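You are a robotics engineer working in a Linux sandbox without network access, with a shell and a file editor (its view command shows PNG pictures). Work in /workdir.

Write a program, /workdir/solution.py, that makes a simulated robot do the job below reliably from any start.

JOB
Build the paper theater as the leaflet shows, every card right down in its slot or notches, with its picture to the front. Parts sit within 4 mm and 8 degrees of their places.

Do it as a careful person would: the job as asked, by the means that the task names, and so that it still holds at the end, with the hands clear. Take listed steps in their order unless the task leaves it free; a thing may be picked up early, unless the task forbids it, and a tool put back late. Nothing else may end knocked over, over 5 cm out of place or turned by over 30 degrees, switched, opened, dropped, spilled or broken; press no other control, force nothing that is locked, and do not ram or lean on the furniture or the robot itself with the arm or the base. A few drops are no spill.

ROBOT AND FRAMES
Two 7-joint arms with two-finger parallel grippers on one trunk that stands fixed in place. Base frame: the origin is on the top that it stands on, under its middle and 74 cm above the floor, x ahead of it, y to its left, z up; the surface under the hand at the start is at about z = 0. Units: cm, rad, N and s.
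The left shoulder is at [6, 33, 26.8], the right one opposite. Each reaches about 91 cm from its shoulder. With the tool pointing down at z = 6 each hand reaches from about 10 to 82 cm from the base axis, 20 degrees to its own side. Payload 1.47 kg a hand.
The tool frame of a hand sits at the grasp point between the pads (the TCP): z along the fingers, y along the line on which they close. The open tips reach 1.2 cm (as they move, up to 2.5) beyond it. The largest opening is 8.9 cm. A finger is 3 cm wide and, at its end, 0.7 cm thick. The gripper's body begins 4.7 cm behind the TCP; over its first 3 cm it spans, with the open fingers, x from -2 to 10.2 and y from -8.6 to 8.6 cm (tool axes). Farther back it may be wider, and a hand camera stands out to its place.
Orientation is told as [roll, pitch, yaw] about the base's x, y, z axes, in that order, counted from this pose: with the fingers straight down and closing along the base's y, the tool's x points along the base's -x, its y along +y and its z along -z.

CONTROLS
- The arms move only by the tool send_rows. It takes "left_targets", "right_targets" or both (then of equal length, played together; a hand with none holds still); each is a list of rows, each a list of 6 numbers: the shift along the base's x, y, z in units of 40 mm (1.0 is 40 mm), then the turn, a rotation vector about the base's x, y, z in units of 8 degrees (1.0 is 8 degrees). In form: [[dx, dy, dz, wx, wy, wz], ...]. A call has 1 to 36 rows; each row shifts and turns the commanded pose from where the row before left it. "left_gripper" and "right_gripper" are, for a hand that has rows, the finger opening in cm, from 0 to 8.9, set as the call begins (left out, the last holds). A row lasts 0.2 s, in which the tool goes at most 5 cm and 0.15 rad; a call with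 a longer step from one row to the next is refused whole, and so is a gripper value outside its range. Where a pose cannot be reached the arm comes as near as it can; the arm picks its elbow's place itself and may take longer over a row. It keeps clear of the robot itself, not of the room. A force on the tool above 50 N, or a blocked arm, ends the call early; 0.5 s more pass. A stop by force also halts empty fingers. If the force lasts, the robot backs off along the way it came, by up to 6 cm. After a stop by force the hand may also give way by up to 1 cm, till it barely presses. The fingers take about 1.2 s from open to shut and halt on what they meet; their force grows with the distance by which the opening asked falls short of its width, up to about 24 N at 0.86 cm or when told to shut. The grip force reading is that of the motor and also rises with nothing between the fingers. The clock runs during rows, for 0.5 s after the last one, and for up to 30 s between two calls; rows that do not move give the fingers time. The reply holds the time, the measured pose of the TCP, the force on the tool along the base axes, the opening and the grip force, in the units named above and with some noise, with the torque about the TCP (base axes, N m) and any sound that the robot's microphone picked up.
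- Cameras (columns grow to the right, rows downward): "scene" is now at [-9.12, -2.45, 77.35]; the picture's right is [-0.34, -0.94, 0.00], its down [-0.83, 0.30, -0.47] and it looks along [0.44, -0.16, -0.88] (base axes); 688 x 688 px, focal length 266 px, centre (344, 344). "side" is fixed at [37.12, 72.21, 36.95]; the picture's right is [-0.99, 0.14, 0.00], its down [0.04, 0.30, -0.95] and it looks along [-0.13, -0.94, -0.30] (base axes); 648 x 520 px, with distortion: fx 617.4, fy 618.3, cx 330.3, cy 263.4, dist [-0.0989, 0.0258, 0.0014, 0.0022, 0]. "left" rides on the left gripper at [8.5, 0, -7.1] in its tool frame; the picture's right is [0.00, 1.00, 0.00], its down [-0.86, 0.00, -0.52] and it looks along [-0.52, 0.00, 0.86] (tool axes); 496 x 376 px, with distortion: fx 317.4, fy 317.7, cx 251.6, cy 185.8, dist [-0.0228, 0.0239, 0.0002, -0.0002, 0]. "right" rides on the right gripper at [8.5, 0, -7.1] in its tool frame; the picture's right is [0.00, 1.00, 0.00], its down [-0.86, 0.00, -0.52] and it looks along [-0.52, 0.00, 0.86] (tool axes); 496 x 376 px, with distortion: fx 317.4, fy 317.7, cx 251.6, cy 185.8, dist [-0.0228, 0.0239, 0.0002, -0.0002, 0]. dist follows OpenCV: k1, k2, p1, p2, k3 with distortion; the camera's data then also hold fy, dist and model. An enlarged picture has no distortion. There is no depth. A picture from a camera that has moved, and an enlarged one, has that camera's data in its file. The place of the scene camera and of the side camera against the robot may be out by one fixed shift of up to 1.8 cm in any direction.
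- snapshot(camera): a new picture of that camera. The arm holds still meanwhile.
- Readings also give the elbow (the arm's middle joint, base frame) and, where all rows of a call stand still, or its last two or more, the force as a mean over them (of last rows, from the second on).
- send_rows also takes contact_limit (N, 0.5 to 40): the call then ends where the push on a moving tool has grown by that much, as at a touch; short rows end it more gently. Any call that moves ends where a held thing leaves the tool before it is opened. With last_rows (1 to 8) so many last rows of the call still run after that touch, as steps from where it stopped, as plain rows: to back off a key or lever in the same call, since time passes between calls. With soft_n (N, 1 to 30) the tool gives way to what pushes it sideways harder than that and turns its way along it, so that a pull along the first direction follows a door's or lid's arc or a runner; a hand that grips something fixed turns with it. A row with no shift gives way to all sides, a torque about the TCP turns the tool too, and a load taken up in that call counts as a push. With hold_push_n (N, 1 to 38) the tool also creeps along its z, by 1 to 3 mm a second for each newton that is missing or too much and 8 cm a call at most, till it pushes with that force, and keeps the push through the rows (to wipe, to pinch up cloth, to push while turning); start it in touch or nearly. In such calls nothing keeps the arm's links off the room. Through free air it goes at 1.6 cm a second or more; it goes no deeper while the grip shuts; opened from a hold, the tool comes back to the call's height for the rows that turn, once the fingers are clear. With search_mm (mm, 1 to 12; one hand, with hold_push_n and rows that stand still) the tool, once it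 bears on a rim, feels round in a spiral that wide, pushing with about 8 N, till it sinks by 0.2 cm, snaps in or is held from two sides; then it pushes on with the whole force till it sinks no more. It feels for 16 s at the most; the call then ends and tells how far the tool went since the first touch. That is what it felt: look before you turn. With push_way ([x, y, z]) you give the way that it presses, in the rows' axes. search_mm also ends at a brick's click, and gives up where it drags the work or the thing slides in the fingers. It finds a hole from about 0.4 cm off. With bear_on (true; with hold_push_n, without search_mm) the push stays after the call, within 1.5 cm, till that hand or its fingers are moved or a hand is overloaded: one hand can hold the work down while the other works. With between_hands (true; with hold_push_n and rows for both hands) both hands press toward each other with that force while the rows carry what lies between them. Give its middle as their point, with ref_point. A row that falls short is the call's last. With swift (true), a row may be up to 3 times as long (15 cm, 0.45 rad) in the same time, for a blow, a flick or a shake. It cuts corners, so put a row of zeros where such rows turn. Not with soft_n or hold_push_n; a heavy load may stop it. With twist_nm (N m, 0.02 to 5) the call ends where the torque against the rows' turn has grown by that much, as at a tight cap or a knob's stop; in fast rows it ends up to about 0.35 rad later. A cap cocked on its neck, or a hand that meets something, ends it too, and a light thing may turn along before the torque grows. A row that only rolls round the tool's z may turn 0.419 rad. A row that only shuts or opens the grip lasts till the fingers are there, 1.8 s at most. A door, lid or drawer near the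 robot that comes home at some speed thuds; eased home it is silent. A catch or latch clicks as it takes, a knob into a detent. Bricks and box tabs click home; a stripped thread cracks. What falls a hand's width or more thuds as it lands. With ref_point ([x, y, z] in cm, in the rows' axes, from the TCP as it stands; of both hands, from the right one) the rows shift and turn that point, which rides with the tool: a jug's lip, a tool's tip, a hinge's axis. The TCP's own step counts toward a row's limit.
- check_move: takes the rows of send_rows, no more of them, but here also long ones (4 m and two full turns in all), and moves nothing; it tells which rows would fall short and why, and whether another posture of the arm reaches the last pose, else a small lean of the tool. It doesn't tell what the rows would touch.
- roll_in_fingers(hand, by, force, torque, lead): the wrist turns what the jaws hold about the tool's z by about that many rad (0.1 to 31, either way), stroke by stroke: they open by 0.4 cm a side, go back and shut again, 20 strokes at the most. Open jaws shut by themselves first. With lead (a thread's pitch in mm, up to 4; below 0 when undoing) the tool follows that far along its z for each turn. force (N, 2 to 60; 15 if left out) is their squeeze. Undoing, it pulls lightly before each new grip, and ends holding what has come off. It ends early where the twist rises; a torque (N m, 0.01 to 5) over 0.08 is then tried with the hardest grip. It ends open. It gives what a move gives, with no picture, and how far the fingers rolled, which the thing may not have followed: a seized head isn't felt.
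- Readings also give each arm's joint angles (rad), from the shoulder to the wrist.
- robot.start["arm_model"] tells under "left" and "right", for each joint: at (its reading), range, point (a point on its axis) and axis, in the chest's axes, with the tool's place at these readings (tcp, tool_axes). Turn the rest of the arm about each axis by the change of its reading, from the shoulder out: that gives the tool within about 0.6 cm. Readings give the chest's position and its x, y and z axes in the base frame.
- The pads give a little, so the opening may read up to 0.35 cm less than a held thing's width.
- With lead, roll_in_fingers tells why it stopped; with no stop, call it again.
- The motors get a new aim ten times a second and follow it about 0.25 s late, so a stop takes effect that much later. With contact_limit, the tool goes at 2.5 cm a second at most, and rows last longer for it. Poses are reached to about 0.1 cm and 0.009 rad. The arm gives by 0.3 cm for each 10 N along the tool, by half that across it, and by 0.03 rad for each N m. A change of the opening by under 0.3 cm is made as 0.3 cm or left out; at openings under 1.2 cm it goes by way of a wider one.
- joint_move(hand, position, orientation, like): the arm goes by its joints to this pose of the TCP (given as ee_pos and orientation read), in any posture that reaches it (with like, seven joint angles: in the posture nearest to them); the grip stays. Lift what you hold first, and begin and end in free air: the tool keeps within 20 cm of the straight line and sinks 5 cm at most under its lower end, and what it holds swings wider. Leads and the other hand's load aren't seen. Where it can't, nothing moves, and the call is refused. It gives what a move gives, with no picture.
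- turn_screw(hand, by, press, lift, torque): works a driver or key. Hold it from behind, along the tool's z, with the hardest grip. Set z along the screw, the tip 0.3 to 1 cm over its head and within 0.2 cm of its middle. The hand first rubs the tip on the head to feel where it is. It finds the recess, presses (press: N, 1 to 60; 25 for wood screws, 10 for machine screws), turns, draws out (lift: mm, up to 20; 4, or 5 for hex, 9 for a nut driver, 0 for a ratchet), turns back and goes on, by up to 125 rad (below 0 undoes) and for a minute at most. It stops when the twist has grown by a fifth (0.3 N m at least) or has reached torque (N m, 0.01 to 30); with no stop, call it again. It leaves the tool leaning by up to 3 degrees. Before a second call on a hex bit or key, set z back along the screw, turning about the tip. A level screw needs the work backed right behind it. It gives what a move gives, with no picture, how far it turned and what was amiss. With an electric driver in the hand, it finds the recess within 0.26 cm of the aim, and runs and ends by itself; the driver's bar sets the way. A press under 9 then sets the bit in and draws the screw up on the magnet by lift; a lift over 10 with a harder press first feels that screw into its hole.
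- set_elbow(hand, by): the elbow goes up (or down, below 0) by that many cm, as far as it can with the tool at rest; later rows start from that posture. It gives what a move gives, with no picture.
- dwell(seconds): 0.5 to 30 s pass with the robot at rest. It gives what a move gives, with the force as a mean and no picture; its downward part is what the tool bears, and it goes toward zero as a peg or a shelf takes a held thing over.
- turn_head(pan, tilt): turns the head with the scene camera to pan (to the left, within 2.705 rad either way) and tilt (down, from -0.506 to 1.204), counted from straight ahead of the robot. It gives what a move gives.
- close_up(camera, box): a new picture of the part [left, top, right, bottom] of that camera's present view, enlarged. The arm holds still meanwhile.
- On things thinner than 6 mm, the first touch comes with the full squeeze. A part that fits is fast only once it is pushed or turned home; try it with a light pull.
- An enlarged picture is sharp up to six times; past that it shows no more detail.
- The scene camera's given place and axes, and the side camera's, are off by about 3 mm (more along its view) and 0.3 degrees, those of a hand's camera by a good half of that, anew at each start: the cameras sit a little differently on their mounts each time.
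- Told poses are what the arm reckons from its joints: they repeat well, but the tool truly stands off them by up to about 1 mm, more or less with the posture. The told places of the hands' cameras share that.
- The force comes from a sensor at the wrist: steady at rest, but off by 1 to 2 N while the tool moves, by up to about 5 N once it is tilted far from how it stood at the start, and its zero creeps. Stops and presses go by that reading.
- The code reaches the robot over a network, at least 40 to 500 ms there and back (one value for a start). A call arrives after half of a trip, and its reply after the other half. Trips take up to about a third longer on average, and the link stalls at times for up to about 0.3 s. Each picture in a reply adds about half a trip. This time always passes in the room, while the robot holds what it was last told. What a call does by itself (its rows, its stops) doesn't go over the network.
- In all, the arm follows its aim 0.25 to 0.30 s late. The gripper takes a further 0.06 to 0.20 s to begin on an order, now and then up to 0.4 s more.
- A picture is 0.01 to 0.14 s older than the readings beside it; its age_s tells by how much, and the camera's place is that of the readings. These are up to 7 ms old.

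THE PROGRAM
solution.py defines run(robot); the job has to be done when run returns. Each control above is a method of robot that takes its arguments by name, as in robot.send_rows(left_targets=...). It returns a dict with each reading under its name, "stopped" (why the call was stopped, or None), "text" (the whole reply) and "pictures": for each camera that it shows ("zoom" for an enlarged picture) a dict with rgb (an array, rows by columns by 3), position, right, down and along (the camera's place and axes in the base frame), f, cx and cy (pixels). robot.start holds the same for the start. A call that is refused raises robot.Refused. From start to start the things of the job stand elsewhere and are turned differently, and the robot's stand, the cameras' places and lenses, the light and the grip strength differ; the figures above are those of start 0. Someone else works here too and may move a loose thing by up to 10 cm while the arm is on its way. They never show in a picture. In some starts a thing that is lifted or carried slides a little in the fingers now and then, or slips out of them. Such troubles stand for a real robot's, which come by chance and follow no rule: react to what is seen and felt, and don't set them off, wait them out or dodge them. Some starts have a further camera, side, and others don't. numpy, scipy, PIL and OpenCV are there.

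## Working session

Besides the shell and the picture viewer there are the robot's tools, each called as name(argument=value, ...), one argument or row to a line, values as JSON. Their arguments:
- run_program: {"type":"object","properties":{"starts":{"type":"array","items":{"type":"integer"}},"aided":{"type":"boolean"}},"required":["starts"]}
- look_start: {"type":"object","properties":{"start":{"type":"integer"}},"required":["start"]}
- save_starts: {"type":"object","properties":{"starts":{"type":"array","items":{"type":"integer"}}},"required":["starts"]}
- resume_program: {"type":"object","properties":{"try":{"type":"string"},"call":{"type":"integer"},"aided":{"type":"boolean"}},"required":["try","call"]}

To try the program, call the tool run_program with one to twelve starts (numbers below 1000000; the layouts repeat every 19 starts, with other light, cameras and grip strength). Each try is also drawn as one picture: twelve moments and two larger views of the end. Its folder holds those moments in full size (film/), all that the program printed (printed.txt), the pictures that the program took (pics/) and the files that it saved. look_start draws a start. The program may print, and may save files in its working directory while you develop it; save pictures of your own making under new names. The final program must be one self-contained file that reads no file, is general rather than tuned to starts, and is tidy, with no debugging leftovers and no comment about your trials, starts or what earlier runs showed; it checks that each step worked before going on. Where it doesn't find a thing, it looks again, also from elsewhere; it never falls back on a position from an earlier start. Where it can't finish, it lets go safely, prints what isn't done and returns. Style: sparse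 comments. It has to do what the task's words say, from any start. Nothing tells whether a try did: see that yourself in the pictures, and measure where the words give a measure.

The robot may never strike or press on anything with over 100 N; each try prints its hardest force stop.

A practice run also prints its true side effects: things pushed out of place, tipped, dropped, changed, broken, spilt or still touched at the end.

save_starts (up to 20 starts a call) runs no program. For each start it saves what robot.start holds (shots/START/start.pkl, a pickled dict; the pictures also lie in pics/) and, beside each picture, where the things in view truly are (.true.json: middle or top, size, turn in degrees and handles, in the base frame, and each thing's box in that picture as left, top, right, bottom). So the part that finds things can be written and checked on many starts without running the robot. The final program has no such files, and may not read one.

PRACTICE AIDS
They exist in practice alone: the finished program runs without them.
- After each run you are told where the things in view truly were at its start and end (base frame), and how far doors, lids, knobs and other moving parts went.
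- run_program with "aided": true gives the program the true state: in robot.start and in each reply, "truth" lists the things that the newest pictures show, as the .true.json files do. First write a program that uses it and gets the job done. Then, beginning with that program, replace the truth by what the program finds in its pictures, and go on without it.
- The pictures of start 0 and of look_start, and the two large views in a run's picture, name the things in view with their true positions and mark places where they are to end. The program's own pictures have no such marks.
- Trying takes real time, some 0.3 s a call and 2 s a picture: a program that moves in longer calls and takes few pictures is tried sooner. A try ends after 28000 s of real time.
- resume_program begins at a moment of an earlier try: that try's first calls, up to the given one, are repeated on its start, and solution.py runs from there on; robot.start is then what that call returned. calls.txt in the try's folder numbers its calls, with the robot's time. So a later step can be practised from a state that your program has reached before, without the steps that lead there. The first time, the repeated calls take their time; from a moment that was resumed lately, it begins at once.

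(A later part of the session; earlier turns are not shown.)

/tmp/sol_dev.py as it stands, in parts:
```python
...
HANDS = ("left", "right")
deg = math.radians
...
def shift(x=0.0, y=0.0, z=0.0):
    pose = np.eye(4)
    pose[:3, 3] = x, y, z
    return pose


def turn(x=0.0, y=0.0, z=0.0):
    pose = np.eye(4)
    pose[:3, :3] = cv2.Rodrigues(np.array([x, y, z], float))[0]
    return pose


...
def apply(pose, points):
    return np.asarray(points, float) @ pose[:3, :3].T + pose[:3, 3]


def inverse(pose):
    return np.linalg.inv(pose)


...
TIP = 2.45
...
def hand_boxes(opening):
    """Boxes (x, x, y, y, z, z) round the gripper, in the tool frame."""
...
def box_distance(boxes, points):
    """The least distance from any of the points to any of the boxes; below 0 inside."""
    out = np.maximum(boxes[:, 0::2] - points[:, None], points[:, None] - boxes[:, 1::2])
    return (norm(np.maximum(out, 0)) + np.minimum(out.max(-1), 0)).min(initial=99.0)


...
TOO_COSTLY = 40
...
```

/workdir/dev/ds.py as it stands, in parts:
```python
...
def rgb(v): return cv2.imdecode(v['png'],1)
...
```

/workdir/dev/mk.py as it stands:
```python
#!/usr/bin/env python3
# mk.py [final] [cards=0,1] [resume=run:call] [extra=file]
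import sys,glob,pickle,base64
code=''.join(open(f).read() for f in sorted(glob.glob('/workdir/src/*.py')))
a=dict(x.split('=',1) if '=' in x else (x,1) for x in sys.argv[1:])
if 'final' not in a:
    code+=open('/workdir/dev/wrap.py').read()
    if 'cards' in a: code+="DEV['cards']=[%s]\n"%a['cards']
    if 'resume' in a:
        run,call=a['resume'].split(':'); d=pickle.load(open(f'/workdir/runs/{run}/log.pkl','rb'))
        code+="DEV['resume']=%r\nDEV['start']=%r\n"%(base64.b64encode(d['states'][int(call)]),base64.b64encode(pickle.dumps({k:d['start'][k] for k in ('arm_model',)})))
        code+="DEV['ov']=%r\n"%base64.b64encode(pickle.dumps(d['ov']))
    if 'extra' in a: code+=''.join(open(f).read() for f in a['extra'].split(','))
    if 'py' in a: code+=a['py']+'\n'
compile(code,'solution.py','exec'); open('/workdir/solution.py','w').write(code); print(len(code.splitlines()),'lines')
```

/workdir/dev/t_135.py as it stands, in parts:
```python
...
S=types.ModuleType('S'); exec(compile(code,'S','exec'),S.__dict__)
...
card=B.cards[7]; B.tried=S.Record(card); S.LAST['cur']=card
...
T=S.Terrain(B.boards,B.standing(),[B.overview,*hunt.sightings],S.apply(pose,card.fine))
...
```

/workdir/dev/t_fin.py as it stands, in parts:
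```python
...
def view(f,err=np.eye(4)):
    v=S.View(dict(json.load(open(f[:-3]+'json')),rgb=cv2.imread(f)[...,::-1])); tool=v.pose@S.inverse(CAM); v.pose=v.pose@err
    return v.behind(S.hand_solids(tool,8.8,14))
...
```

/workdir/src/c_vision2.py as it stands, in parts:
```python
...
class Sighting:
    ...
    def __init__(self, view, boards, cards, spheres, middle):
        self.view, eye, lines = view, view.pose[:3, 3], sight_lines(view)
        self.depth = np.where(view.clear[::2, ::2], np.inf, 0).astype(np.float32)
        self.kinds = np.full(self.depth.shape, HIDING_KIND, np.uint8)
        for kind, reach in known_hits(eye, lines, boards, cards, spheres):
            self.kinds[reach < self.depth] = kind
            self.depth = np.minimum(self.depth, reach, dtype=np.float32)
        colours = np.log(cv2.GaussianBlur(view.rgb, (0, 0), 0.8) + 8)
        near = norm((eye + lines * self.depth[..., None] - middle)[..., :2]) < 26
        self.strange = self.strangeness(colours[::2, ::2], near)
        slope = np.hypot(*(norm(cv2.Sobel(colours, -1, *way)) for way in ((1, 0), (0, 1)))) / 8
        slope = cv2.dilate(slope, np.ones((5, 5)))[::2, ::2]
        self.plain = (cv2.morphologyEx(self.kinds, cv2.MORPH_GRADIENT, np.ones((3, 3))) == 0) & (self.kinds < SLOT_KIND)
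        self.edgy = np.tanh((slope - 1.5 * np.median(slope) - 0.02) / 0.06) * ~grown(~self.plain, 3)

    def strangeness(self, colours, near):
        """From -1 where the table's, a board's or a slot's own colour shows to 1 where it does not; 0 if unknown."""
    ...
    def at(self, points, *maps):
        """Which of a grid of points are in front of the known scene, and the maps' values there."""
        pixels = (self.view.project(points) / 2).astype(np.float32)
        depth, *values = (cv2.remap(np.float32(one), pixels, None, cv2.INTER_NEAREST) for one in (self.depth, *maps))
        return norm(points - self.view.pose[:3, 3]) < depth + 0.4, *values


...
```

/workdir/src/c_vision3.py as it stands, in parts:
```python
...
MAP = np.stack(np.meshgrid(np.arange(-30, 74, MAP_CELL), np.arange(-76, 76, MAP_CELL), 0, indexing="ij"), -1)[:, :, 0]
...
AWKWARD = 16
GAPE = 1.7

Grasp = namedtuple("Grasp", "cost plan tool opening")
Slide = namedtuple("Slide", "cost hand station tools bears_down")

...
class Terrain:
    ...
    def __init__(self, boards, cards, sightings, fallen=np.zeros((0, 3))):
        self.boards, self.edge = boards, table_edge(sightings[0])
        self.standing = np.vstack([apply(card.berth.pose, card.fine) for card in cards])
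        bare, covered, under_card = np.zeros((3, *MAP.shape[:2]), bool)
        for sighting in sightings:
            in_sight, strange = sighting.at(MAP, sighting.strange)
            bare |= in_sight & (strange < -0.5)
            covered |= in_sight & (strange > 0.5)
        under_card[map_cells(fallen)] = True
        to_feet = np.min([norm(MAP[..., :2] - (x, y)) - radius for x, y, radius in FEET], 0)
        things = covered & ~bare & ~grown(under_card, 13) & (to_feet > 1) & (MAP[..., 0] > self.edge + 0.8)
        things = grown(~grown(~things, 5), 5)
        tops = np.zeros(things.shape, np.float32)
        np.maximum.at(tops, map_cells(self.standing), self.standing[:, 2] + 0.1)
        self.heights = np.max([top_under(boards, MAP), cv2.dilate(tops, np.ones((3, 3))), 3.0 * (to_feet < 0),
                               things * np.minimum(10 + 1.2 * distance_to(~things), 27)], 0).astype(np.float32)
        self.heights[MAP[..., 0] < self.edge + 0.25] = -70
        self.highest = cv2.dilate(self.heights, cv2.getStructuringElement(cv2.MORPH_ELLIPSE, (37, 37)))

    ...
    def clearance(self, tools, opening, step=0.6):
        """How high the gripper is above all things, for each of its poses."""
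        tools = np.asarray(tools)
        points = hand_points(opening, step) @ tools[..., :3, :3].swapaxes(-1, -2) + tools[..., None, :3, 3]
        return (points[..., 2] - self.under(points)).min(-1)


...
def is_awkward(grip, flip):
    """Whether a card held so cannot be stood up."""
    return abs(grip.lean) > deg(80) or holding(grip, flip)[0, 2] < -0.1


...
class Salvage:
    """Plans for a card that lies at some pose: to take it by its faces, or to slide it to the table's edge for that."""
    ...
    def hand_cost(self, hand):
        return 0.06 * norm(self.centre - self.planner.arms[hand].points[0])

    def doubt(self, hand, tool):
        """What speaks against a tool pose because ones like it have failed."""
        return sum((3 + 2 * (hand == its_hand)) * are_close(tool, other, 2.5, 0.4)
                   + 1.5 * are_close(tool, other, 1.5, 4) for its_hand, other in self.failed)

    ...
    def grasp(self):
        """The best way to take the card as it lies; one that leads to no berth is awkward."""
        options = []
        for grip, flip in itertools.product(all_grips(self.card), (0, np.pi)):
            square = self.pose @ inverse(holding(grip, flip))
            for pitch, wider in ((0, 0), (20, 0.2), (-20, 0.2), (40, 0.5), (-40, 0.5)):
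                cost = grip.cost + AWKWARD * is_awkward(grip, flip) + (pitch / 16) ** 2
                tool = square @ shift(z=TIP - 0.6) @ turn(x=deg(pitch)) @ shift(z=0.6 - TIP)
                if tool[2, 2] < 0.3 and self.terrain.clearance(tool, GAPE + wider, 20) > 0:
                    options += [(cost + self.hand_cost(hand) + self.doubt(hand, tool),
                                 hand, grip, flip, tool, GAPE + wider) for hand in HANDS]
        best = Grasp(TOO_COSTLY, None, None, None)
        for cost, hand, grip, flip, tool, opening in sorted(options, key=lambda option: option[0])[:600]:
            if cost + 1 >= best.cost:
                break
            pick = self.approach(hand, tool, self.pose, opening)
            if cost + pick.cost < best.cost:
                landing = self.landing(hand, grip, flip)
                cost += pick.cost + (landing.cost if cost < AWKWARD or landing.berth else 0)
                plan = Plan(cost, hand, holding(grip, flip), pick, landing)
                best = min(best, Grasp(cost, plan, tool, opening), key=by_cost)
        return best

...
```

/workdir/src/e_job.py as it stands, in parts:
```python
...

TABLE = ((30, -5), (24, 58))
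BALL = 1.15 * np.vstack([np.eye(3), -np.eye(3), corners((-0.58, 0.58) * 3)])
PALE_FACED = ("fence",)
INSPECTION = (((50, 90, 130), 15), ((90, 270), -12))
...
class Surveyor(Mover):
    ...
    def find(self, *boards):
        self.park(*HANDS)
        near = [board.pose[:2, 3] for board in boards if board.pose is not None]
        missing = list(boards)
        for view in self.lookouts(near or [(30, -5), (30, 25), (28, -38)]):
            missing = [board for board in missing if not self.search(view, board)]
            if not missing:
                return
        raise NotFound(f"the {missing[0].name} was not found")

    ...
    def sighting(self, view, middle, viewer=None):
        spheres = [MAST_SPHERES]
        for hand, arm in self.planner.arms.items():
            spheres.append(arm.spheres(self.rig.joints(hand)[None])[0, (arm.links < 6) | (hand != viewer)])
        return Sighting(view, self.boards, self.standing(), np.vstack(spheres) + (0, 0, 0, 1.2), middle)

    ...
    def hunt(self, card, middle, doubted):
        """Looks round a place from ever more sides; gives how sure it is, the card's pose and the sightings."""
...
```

View /tmp/t.png

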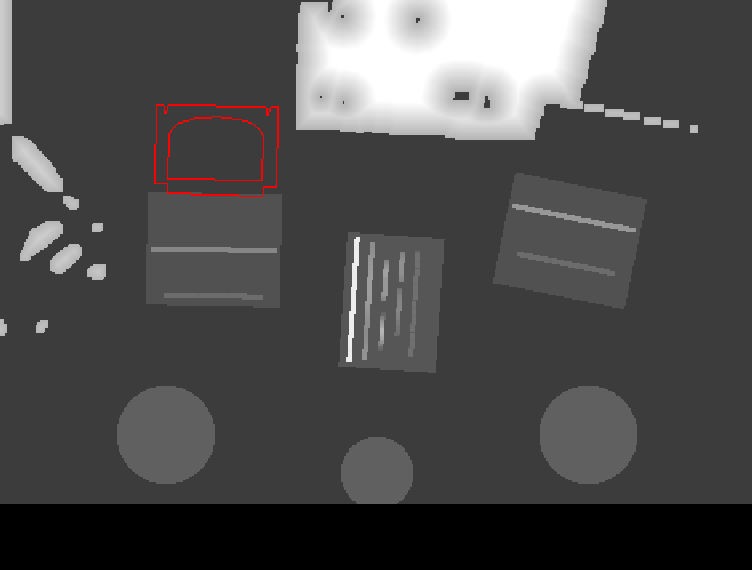

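```bash
cd /workdir && export OMP_NUM_THREADS=1 && python3 - <<'E'
import sys; sys.path.insert(0,'dev'); from ed import *
sub('c_vision3.py','''GAPE = 1.7
''','''GAPE = 1.7
# Angles of the fingers to a lying card, how far behind their tips they cross it, their opening, and the cost.
PITCHES = ((0, 0.6, GAPE, 0), (20, 0.6, 1.9, 1.6), (40, 0.6, 2.2, 6.2), (45, 0.35, 1.9, 8), (55, 0.3, 2.2, 10))
''')
sub('c_vision3.py','''            for pitch, wider in ((0, 0), (20, 0.2), (-20, 0.2), (40, 0.5), (-40, 0.5)):
                cost = grip.cost + AWKWARD * is_awkward(grip, flip) + (pitch / 16) ** 2
                tool = square @ shift(z=TIP - 0.6) @ turn(x=deg(pitch)) @ shift(z=0.6 - TIP)
                if tool[2, 2] < 0.3 and self.terrain.clearance(tool, GAPE + wider, 20) > 0:
                    options += [(cost + self.hand_cost(hand) + self.doubt(hand, tool),
                                 hand, grip, flip, tool, GAPE + wider) for hand in HANDS]
        best = Grasp(TOO_COSTLY, None, None, None)
''','''            for angle, crossing, opening, cost in PITCHES:
                cost += grip.cost + AWKWARD * is_awkward(grip, flip)
                for pitch in {angle, -angle}:
                    tool = square @ shift(z=TIP - crossing) @ turn(x=deg(pitch)) @ shift(z=crossing - TIP)
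                    if tool[2, 2] < 0.3 and self.terrain.clearance(tool, opening, 20) > 0:
                        options += [(cost + self.hand_cost(hand) + self.doubt(hand, tool),
                                     hand, grip, flip, tool, opening) for hand in HANDS]
        best = Grasp(TOO_COSTLY + 10, None, None, None)
''')
E
cat >> dev/t_135.py <<'E'
    ap=S.Salvage.approach; n=[0]
    def approach(self,hand,tool,cp,op):
        r=ap(self,hand,tool,cp,op); n[0]+=1
        if n[0]<25: print('   ',hand,np.round(S.apply(tool,(0,0,S.TIP)),1),np.round(tool[:3,2],2),np.round(tool[:3,0],1),op,'%.1f'%r.cost,'gap %.2f box %.2f'%(T.clearance(tool,op),S.box_distance(S.hand_boxes(op),S.apply(S.inverse(tool)@cp,card.points))))
        return r
    S.Salvage.approach=approach; sv.grasp(); print(n)
E
python3 dev/t_135.py | tail -32; grep -h -A8 "pitch -\?40" runs/*/log.txt | grep -E "grasp|shut|slipped|slide|show q" | cut -c1-130 | head -60
```

```text
 [45.198 34.809  1.925]
 [43.337 17.846  2.121]
 [57.379 25.038  0.294]]
  no grasp
3.898756265640259
  slide None
    left [45.7 33.1  1.6] [-0.29 -0.68 -0.68] [ 1.  -0.3 -0.1] 1.9 99.0 gap 0.07 box -0.32
    left [45.7 34.2  1.6] [-0.6  -0.49 -0.64] [ 0.7 -0.7 -0.1] 1.9 99.0 gap 0.06 box -0.23
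    left [45.1 33.6  1.7] [-0.46 -0.6  -0.65] [ 0.8 -0.5 -0.1] 1.9 99.0 gap 0.14 box -0.30
    left [45.9 33.6  1.6] [-0.29 -0.68 -0.68] [ 1.  -0.3 -0.1] 1.9 99.0 gap 0.06 box 0.02
    right [45.7 33.1  1.6] [-0.29 -0.68 -0.68] [ 1.  -0.3 -0.1] 1.9 99.0 gap 0.07 box -0.32
    left [46.9 33.1  1.4] [-0.27 -0.55 -0.79] [ 1.  -0.3 -0.1] 2.2 99.0 gap 0.04 box -0.33
    left [46.5 33.6  1.5] [-0.4  -0.49 -0.77] [ 0.8 -0.5 -0.1] 2.2 99.0 gap 0.08 box -0.35
    left [45.7 33.1  1.6] [-0.27 -0.55 -0.79] [ 1.  -0.3 -0.1] 2.2 99.0 gap 0.20 box -0.33
    left [45.4 34.1  1.7] [-0.46 -0.6  -0.65] [ 0.8 -0.5 -0.1] 1.9 99.0 gap 0.11 box 0.01
    left [46.1 34.5  1.6] [-0.6  -0.49 -0.64] [ 0.7 -0.7 -0.1] 1.9 99.0 gap 0.01 box -0.08
    right [45.7 34.2  1.6] [-0.6  -0.49 -0.64] [ 0.7 -0.7 -0.1] 1.9 99.0 gap 0.06 box -0.23
    right [45.1 33.6  1.7] [-0.46 -0.6  -0.65] [ 0.8 -0.5 -0.1] 1.9 99.0 gap 0.14 box -0.30
    left [47.1 33.6  1.4] [-0.27 -0.55 -0.79] [ 1.  -0.3 -0.1] 2.2 99.0 gap 0.03 box -0.00
    left [46.  33.9  1.6] [-0.29 -0.68 -0.68] [ 1.  -0.3 -0.1] 1.9 99.0 gap 0.04 box 0.21
    right [45.9 33.6  1.6] [-0.29 -0.68 -0.68] [ 1.  -0.3 -0.1] 1.9 99.0 gap 0.06 box 0.02
    left [45.7 34.2  1.6] [-0.52 -0.39 -0.76] [ 0.7 -0.7 -0.1] 2.2 99.0 gap 0.17 box -0.30
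    left [45.1 33.7  1.7] [-0.4  -0.49 -0.77] [ 0.8 -0.5 -0.1] 2.2 99.0 gap 0.26 box -0.28
    left [45.6 34.4  1.6] [-0.46 -0.6  -0.65] [ 0.8 -0.5 -0.1] 1.9 99.0 gap 0.08 box 0.23
    left [45.9 33.6  1.6] [-0.27 -0.55 -0.79] [ 1.  -0.3 -0.1] 2.2 99.0 gap 0.18 box 0.00
    left [47.  34.9  1.4] [-0.61 -0.27 -0.75] [ 0.5 -0.9 -0.1] 2.2 99.0 gap 0.01 box -0.15
    right [46.9 33.1  1.4] [-0.27 -0.55 -0.79] [ 1.  -0.3 -0.1] 2.2 99.0 gap 0.04 box -0.33
    right [46.5 33.6  1.5] [-0.4  -0.49 -0.77] [ 0.8 -0.5 -0.1] 2.2 99.0 gap 0.08 box -0.35
    left [46.7 34.1  1.5] [-0.4  -0.49 -0.77] [ 0.8 -0.5 -0.1] 2.2 99.0 gap 0.04 box 0.06
    right [45.7 33.1  1.6] [-0.27 -0.55 -0.79] [ 1.  -0.3 -0.1] 2.2 99.0 gap 0.20 box -0.33
  no grasp
[324]
  grasp left c14.8 lean 0 tip(0.9 7.6) pitch 40 z[ 0.75 -0.17 -0.64] -> theater base
  #151 shut False 2.16 [0.2, -0.2, -0.7]
  grasp left c5.3 lean 15 tip(-0.2 7.5) pitch -20 z[ 0.94  0.03 -0.34] -> theater base
  #168 shut False 1.88 [0.2, 0.3, -1.1]
  grasp left c14.8 lean -0 tip(0.9 7.6) pitch 40 z[ 0.69 -0.27 -0.67] -> theater base
  #199 shut False 2.24 [0.0, 0.1, -1.0]
  grasp left c26.2 lean 15 tip(0.4 7.4) pitch -40 z[ 0.77  0.01 -0.64] -> theater base
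  grasp left c32.2 lean 15 tip(0.4 7.4) pitch -40 z[ 0.75 -0.04 -0.66] -> theater base
  grasp left c23.1 lean 0 tip(-0.9 7.6) pitch 40 z[ 0.74 -0.19 -0.64] -> theater base
  #328 shut False 2.16 [-0.2, 0.2, -0.9]
  grasp left c28.0 lean -0 tip(-0.9 7.6) pitch 40 z[ 0.7  -0.42 -0.58] -> theater base
  #417 shut False 2.21 [-0.1, 0.4, -0.8]
  no grasp
  slide left c13.0 n5 o0.0 lean 0 edge -4.98 to c(-2.3 9.2 0.2) n[ 0. -0. -1.] up[-0.97 -0.26  0.  ]
  grasp right c13.2 lean 0 tip(0.0 7.6) pitch 40 z[ 0.77 -0.04 -0.64] -> theater base
  slide right c10.8 n2 o2.5 lean 25 edge -5.27 to c(-2.1 -15.2 0.1) n[-0. -0. -1.] up[-1.  0.  0.]
  grasp right c3.3 lean -0 tip(0.0 7.5) pitch -0 z[ 1.   -0.01 -0.  ] -> theater base
  grasp left c32.5 lean 105 tip(5.8 0.2) pitch 40 z[ 0.46  0.61 -0.64] -> None
  slide left c13.3 n39 o2.5 lean 25 edge -5.02 to c(0.3 14.9 2.1) n[ 0. -0. -1.] up[-0.75 -0.66 -0.  ]
  grasp left c16.9 lean 75 tip(6.6 0.5) pitch 40 z[ 0.33  0.69 -0.64] -> None
  slide left c16.6 n13 o2.5 lean 0 edge -5.02 to c(23.2 13.3 2.1) n[-0.    0.01 -1.  ] up[-0.1  -0.99 -0.01]
  no grasp
  slide left c5.4 n8 o0.0 lean 0 edge -5.02 to c(17.5 14.0 1.4) n[-0.14  0.05  0.99] up[ 0.13 -0.99  0.06]
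  grasp right c18.4 lean -30 tip(2.3 6.6) pitch -40 z[ 0.54 -0.54 -0.64] -> theater base
  slide right c19.3 n3 o0.0 lean 0 edge -5.18 to c(23.6 -21.5 2.0) n[0. 0. 1.] up[-0.98  0.21  0.  ]
  grasp right c27.4 lean 180 tip(2.5 1.6) pitch -20 z[-0.59  0.06 -0.81] -> None
  slide right c10.8 n7 o6.0 lean 25 edge -5.18 to c(17.2 -21.2 1.2) n[-0.55 -0.04  0.83] up[-0.83 -0.06 -0.56]
  grasp right c32.1 lean 180 tip(2.5 1.6) pitch 40 z[-0.34  0.04 -0.94] -> None
  slide right c7.0 n8 o0.0 lean 0 edge -5.18 to c(15.8 -17.8 1.1) n[ 0.5  -0.06 -0.86] up[-0.86  0.1  -0.5 ]
  no grasp
  slide right c7.6 n6 o0.0 lean 0 edge -5.18 to c(16.0 -18.3 0.9) n[-0.37  0.08  0.93] up[-0.91  0.2  -0.37]
  grasp right c22.6 lean 30 tip(7.8 6.1) pitch -40 z[ 0.76  0.06 -0.64] -> holder of the night sky
  slide right c10.5 n5 o0.0 lean 25 edge -5.18 to c(-4.3 -16.3 0.1) n[0. 0. 1.] up[-0.87  0.5   0.  ]
  grasp left c14.4 lean -0 tip(2.4 6.7) pitch 40 z[ 0.23  0.6  -0.76] -> theater base
  #149 shut True 0.64 [-0.6, -1.3, 0.8]
  grasp right c18.8 lean -60 tip(-9.0 4.3) pitch -40 z[ 0.56 -0.56 -0.61] -> None
  slide right c19.6 n11 o0.0 lean 0 edge -4.90 to c(17.3 -19.7 4.4) n[-0.01  0.18  0.98] up[-0.61 -0.78  0.14]
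  grasp right c25.3 lean 105 tip(7.5 2.7) pitch -20 z[-0.72  0.54 -0.44] -> None
  slide right c13.9 n7 o2.5 lean 0 edge -4.90 to c(19.0 -20.2 3.0) n[0.01 0.26 0.97] up[-0.68 -0.7   0.19]
  grasp right c34.8 lean 150 tip(-1.3 0.4) pitch -40 z[-0.46  0.23 -0.86] -> None
  slide right c5.8 n5 o0.0 lean 0 edge -5.11 to c(18.5 -13.2 1.0) n[-0.32  0.1   0.94] up[-0.94 -0.13 -0.31]
  grasp right c33.6 lean 150 tip(-1.3 0.4) pitch -40 z[-0.46  0.22 -0.86] -> None
  slide right c5.5 n5 o0.0 lean 0 edge -5.11 to c(18.7 -12.0 1.1) n[-0.32  0.1   0.94] up[-0.94 -0.13 -0.3 ]
  grasp right c33.7 lean 150 tip(-1.3 0.4) pitch -40 z[-0.46  0.23 -0.86] -> None
  slide right c6.2 n5 o0.0 lean 0 edge -5.11 to c(18.5 -13.3 1.1) n[-0.32  0.1   0.94] up[-0.94 -0.13 -0.3 ]
  no grasp
  slide left c4.4 n24 o0.0 lean 0 edge -5.11 to c(-0.2 -15.9 0.2) n[ 0. -0.  1.] up[-0.99 -0.12  0.  ]
  grasp right c11.4 lean 0 tip(1.1 3.8) pitch 40 z[ 0.84 -0.32 -0.45] -> theater base
  slide None
  #470 shut False 2.21 [-0.9, 0.0, 0.1]
  no grasp
  slide right c22.4 n7 o2.5 lean 0 edge -5.20 to c(-2.2 -16.7 -0.0) n[ 0.03  0.03 -1.  ] up[-1.    0.01 -0.03]
  grasp right c32.1 lean 120 tip(7.0 3.1) pitch -40 z[ 0.76  0.06 -0.64] -> None
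  slide right c17.9 n11 o2.5 lean 0 edge -5.20 to c(-0.6 -16.0 0.2) n[0. 0. 1.] up[-1.   -0.06  0.  ]
  grasp right c23.2 lean -90 tip(-5.9 1.8) pitch 0 z[ 0.96 -0.27 -0.  ] -> None
  slide right c14.6 n9 o6.0 lean 0 edge -5.20 to c(-3.1 -14.0 0.2) n[-0. -0. -1.] up[-0.88  0.47  0.  ]
  grasp left c17.2 lean -75 tip(-6.0 3.7) pitch 40 z[ 0.75 -0.15 -0.64] -> None
  slide right c15.3 n8 o2.5 lean 0 edge -5.20 to c(-3.1 -14.5 0.1) n[-0. -0. -1.] up[-0.88  0.47 -0.  ]
  grasp left c16.9 lean -60 tip(-7.0 1.5) pitch 40 z[ 0.72 -0.27 -0.64] -> None
  slide right c12.9 n6 o2.5 lean 0 edge -5.20 to c(-3.1 -13.3 0.1) n[ 0. -0. -1.] up[-0.88  0.47 -0.  ]
```

```bash
cd /workdir && export OMP_NUM_THREADS=1 && python3 - <<'E'
import sys; sys.path.insert(0,'dev'); from ed import *
sub('c_vision3.py','(45, 0.35, 1.9, 8), (55, 0.3, 2.2, 10))','(45, 0.45, 2, 8), (55, 0.4, 2.45, 10))')
E
sed -i 's/if n\[0\]<25: print/if S.box_distance(S.hand_boxes(op),S.apply(S.inverse(tool)@cp,card.points))>0.3: print/' dev/t_135.py; python3 dev/t_135.py | tail -n +16 | head -50
```

```text
 [43.337 17.846  2.121]
 [57.379 25.038  0.294]]
  grasp left c23.9 lean -75 tip(-8.6 2.3) pitch 55 z[-0.27 -0.55 -0.79] -> None
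1.8585388660430908
  slide None
    left [46.  34.   1.5] [-0.27 -0.55 -0.79] [ 1.  -0.3 -0.1] 2.45 2.4 gap 0.01 box 0.38
    left [45.6 34.5  1.5] [-0.4  -0.49 -0.77] [ 0.8 -0.5 -0.1] 2.45 99.0 gap 0.04 box 0.34
  grasp left c23.9 lean -75 tip(-8.6 2.3) pitch 55 z[-0.27 -0.55 -0.79] -> None
[14]
```

```bash
cd /workdir && export OMP_NUM_THREADS=1 && sed -n 108,128p src/c_vision2.py; cat dev/t_find.py | head -40; cat > /tmp/x.py <<'E'
import sys; sys.path.insert(0,'/workdir/dev')
from t_135 import *
ims=[]
for s in [B.overview,*hunt.sightings]:
    c=np.log(cv2.GaussianBlur(s.view.rgb,(0,0),0.8)+8)[::2,::2].mean(-1); l=c-np.median(c[(s.kinds==0)&(s.strange<-0.5)])
    im=s.view.rgb[::2,::2,::-1].astype(np.uint8).copy(); t=(s.kinds==0)
    im[t&(s.strange>0.5)]=(0,255,255); im[t&(l<-0.8)&(s.strange<=0.5)]=(255,0,0); im[t&(l<-1.05)&(s.strange<=0.5)]=(0,0,255); im[t&(l>0.6)&(s.strange<=0.5)]=(255,0,255)
    ims.append(cv2.resize(im,(int(400*im.shape[1]/im.shape[0]),400),interpolation=0))
cv2.imwrite('/tmp/t.png',np.hstack(ims))
E
python3 /tmp/x.py >/dev/null
```

```text
                odd[slots] = np.clip((cv2.erode(light, np.ones((3, 3))) + 0.45) / 0.2, -1, 1)[slots]
                region |= slots
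            strange[around] = np.minimum(strange, odd)[around]
            judged |= region
        rims = grown(self.kinds == 0, 3) & grown((self.kinds > 0) & (self.kinds < SLOT_KIND), 3)
        return np.where(rims, np.minimum(strange, 0), strange) * judged

    def shows_things_at(self, points):
        things = grown(~grown(self.strange < 0.3, 3), 7)
        return self.at(points, things)[1] > 0

    def at(self, points, *maps):
        """Which of a grid of points are in front of the known scene, and the maps' values there."""
        pixels = (self.view.project(points) / 2).astype(np.float32)
        depth, *values = (cv2.remap(np.float32(one), pixels, None, cv2.INTER_NEAREST) for one in (self.depth, *maps))
        return norm(points - self.view.pose[:3, 3]) < depth + 0.4, *values


class Hunt:
    """The search for a card round a place: its sightings vote in a grid for what is inside, outside and on it."""

import sys,time; sys.path.insert(0,'/workdir/dev')
from ds import *
S=src('d'); D={d['id'][9:]:d for d in samples('01[78]*')}
keys=[k for k in sys.argv[2:]] or [k for k in D if k not in('4:0','27:5','31:4')]
part=sys.argv[1]
if part in '01': keys=keys[int(part)::2]
def sightings(d,use):
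    base,H,C,card=world(S,d); P=S.Planner(d['start'],base,C); boards=[base,*H]
    sph=np.vstack([S.MAST_SPHERES]+[P.arms[h].spheres(d['joints'][h][None])[0][:3] for h in S.HANDS])+(0,0,0,1)
    out=[]; import types,os
    REF=pickle.load(open('/workdir/dev/ref.pkl','rb')) if os.path.exists('/workdir/dev/ref.pkl') else {}
    run,i=d['id'][9:].split(':')
    for j in range(int(i)):
        k='%s:%d'%(run,j)
        if k in REF:
            for c in C:
                if c.name==D[k]['card']: c.berth=types.SimpleNamespace(pose=REF[k])
    for v in d['views'][1:]:
        if v.get('k',-1) not in use: continue
        s2=sph if 'k' in v else np.vstack([sph]+[P.arms[h].spheres(d['joints'][h][None])[0]+(0,0,0,1.5) for h in S.HANDS])
        out.append(S.Sighting(view(S,v),boards,[k for k in C if k.berth],s2,d['at']))
    return card,boards,out
def overview(d):
    import types
    k=d['id'][9:].split(':')[0]+':0'; d=D[k]; base,H,C,card=world(S,d); P=S.Planner(d['start'],base,C)
    card.berth=types.SimpleNamespace(pose=pickle.load(open('/workdir/dev/ref.pkl','rb'))[k])
    sph=np.vstack([S.MAST_SPHERES]+[P.arms[h].spheres(d['joints'][h][None])[0] for h in S.HANDS])+(0,0,0,1)
    return S.Sighting(view(S,d['views'][0]),[base,*H],[k for k in C if k.berth],sph,np.array([25,0,0]))
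if __name__=='__main__':
  res={}; ALL={}
  for key in keys:
    d=D[key]; t=time.time(); card,boards,sg=sightings(d,(-1,0,1,2,3))
    h=S.Hunt(card,d['at'],boards,overview(d))
    for s in sg: h.add(s)
    t1=time.time(); cand=list(h.candidates()); t2=time.time(); fits=[h.fitted(p) for p,s in cand]
    ref=S.apply(pickle.load(open('/workdir/dev/ref.pkl','rb'))[key],card.points[::7])
    def err(p): return S.norm(S.apply(p,card.points)[None]-ref[:,None]).min(1).max()
    rows=sorted([(f.quality+s/3,s,f.quality,f.count,err(f.pose),i) for i,((p,s),f) in enumerate(zip(cand,fits))],reverse=True)
    good=[r for r in rows if r[4]<0.75]; bad=[r for r in rows if r[4]>1.5]; fm=lambda r:'%.2f s%.2f q%.2f n%d e%.1f i%d'%r[0] if r else '-'
    print(key,card.name[:8],'OK  ' if rows[0][4]<0.75 else 'FAIL best '+fm(rows)+' good',fm(good),' | bad',fm(bad),flush=True); res[key]=fits[rows[0][5]].pose; ALL[key]=(cand,[tuple(f) for f in fits]); pickle.dump(ALL,open(f'/tmp/all{part}.pkl','wb'))
```

View /tmp/t.png

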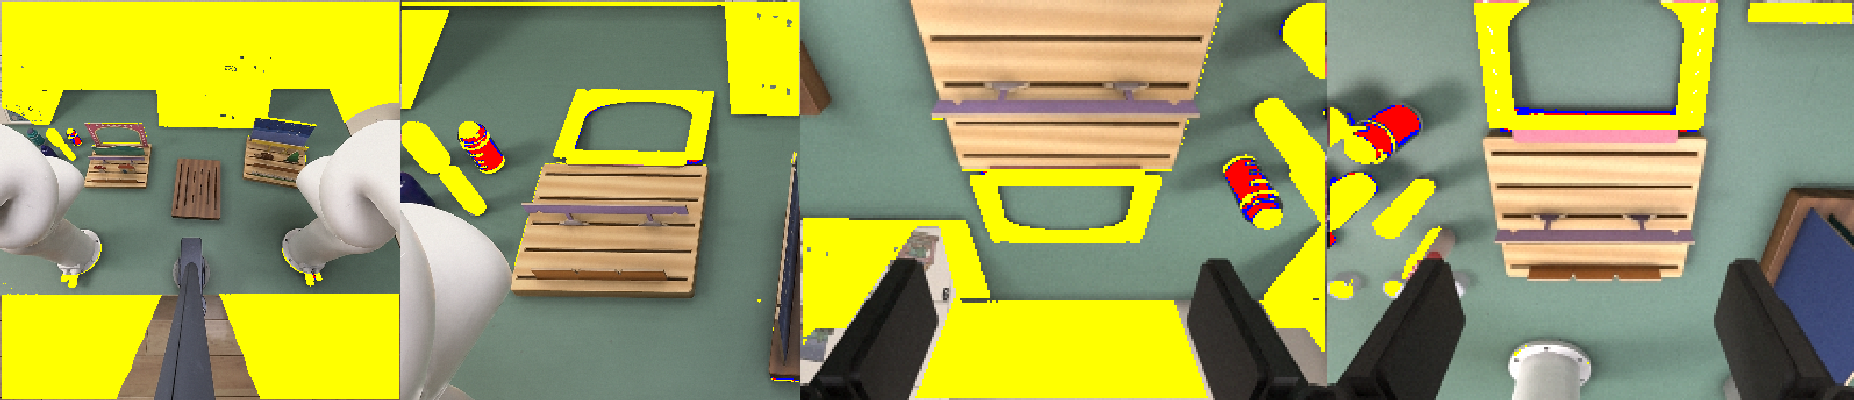

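```bash
cd /workdir && export OMP_NUM_THREADS=1 && python3 - <<'E'
import sys; sys.path.insert(0,'dev'); from ed import *
sub('c_vision2.py','''        self.strange = self.strangeness(colours[::2, ::2], near)
''','''        self.strange = self.strangeness(colours[::2, ::2], near)
        shade, table = colours[::2, ::2].mean(-1), (self.kinds == 0) & (self.strange < 0.5)
        self.black = table & (shade < np.median(np.r_[shade[table], 0]) - 0.8)
''')
sub('c_vision3.py','''sighting.at(MAP, sighting.strange)
''','''sighting.at(MAP, np.where(sighting.black, 1, sighting.strange))
''')
sub('e_job.py','''TABLE = ((30, -5), (24, 58))
''','''TABLE = ((30, -5), (24, 58))
FIRST_LOOKS = ((30, -5), (30, 25), (28, -38), (34, -20), (24, 10))
''')
sub('e_job.py','near or [(30, -5), (30, 25), (28, -38)]','near or FIRST_LOOKS')
E
python3 dev/t_135.py | tail -n +18 | head -50
```

```text
  grasp left c39.5 lean 120 tip(9.0 3.8) pitch 55 z[ 0.19  0.49 -0.85] -> None
1.7414770126342773
  slide None
    left [45.8 16.6  1.5] [ 0.27  0.61 -0.75] [ 0.8 -0.5 -0.1] 2 99.0 gap -2.42 box 0.37
    left [45.8 16.6  1.5] [ 0.27  0.61 -0.75] [-0.8  0.5  0.1] 2 99.0 gap -2.42 box 0.37
    right [45.8 16.6  1.5] [ 0.27  0.61 -0.75] [ 0.8 -0.5 -0.1] 2 99.0 gap -2.42 box 0.37
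    right [45.8 16.6  1.5] [ 0.27  0.61 -0.75] [-0.8  0.5  0.1] 2 99.0 gap -2.42 box 0.37
    left [45.8 16.7  1.5] [ 0.05  0.55 -0.83] [-1.   0.3  0.1] 2.45 99.0 gap -0.86 box 0.38
    left [46.9 16.1  1.3] [ 0.19  0.49 -0.85] [-0.8  0.5  0.1] 2.45 2.4 gap 0.02 box 0.36
    right [45.8 16.7  1.5] [ 0.05  0.55 -0.83] [-1.   0.3  0.1] 2.45 99.0 gap -0.86 box 0.38
    left [45.6 34.5  1.5] [-0.4  -0.49 -0.77] [-0.8  0.5  0.1] 2.45 99.0 gap -0.69 box 0.34
  grasp left c39.5 lean 120 tip(9.0 3.8) pitch 55 z[ 0.19  0.49 -0.85] -> None
[93]
```

View /tmp/t.png

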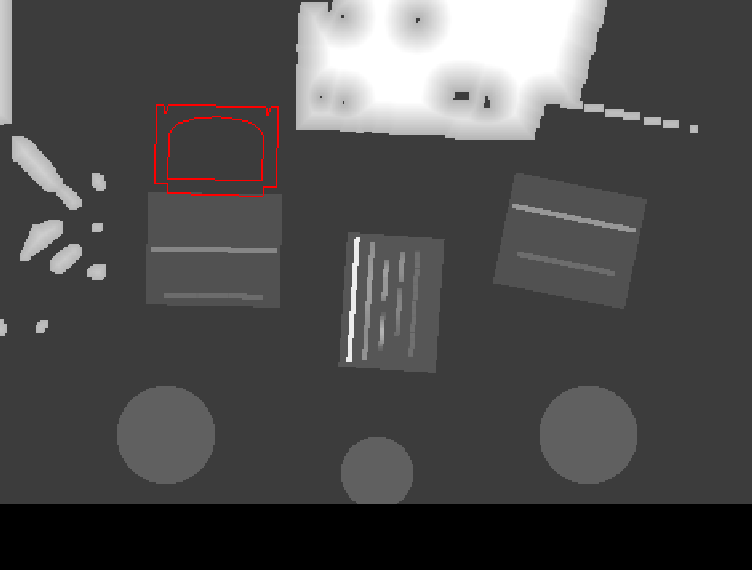

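```bash
cd /workdir && export OMP_NUM_THREADS=1 && python3 - <<'E'
import sys; sys.path.insert(0,'dev'); from ed import *
sub('c_vision3.py','''(40, 0.6, 2.2, 6.2), (45, 0.45, 2, 8), (55, 0.4, 2.45, 10))''','''(40, 0.6, 2.2, 6.2), (55, 0.4, 2.45, 10), (65, 0.2, 2.8, 14))''')
E
python3 dev/t_135.py | tail -n +18 | head -5; python3 dev/mk.py resume=070_start135:327
```

```text
  grasp left c30.2 lean -75 tip(-8.6 4.7) pitch 65 z[-0.24 -0.4  -0.88] -> None
2.2064170837402344
  slide None
    left [48.4 34.   1.3] [-0.24 -0.4  -0.88] [ 1.  -0.3 -0.1] 2.8 5.5 gap 0.05 box 0.37
    left [47.2 33.9  1.5] [-0.24 -0.4  -0.88] [ 1.  -0.3 -0.1] 2.8 99.0 gap 0.21 box 0.32
2774 lines
```

resume_program(
  try="070_start135",
  call=327,
  aided=true,
)

```text
start 135: the program ran to its end; ended at 2087 s after 503 calls; force stops 0; side effects: none; picture: runs/072_start135/film.png
truly, at the start (base frame, cm): theater base middle [26.0, -2.0, 1.1], turned -4.0 degrees; night sky card middle [43.3, -31.2, 7.5], turned -102.0 degrees; hill card middle [38.7, 25.5, 4.3], turned -91.0 degrees; pine tree card middle [35.0, -34.8, 5.2], turned -102.0 degrees; cottage card middle [31.4, 21.7, 4.4], turned -91.0 degrees; hedgehog card middle [36.9, -25.5, 3.2], turned -102.0 degrees; toadstool card middle [31.6, 30.7, 3.6], turned -91.0 degrees; fence card middle [29.0, -28.3, 2.4], turned -102.0 degrees; stage arch middle [42.5, 25.5, 7.5], turned -91.0 degrees; notched rail middle [27.9, 25.7, 2.2], turned -91.0 degrees; notched rail middle [32.5, -29.0, 2.2], turned -102.0 degrees; moon hanger middle [39.6, -30.5, 4.0], turned -102.0 degrees; cloud hanger middle [35.1, 25.6, 3.3], turned -91.0 degrees; card holder middle [35.1, 25.6, 0.9], turned -91.0 degrees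; mini mister middle [38.3, 43.5, 4.1], turned -90.0 degrees; stamp scrubber middle [31.3, 43.5, 3.1], turned -60.0 degrees
truly, at the end (base frame, cm): theater base middle [28.0, -4.2, 1.1], turned 4.0 degrees; night sky card middle [27.6, 1.8, 7.7], turned 4.0 degrees; hill card middle [27.7, -0.6, 4.5], turned 4.0 degrees; pine tree card middle [23.3, -3.3, 5.3], turned 4.0 degrees; cottage card middle [31.3, -2.8, 4.6], turned 4.0 degrees; hedgehog card middle [26.7, -5.5, 3.4], turned 4.0 degrees; toadstool card middle [33.7, -5.0, 3.8], turned 4.0 degrees; fence card middle [28.2, -7.8, 2.6], turned 4.0 degrees; stage arch middle [28.5, -10.2, 7.7], turned 4.0 degrees; notched rail middle [20.1, -4.7, 14.2], turned 94.0 degrees; notched rail middle [36.0, -3.7, 14.2], turned -86.0 degrees; moon hanger middle [27.9, -1.8, 12.8], turned 4.0 degrees; cloud hanger middle [28.3, -6.6, 13.5], turned 4.0 degrees; dauber cap middle [24.3, 57.5, 1.0], turned 90.0 degrees; dauber cap middle [24.3, 50.5, 1.0], turned 90.0 degrees; heart page middle [13.8, -75.3, 1.5], turned -88.0 degrees
TRUTH bad=0: night 0.02 0.01 0.00 y-0 t0 | hill -0.05 0.01 0 END t2087 calls 503 pics 102 cpu 263
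```

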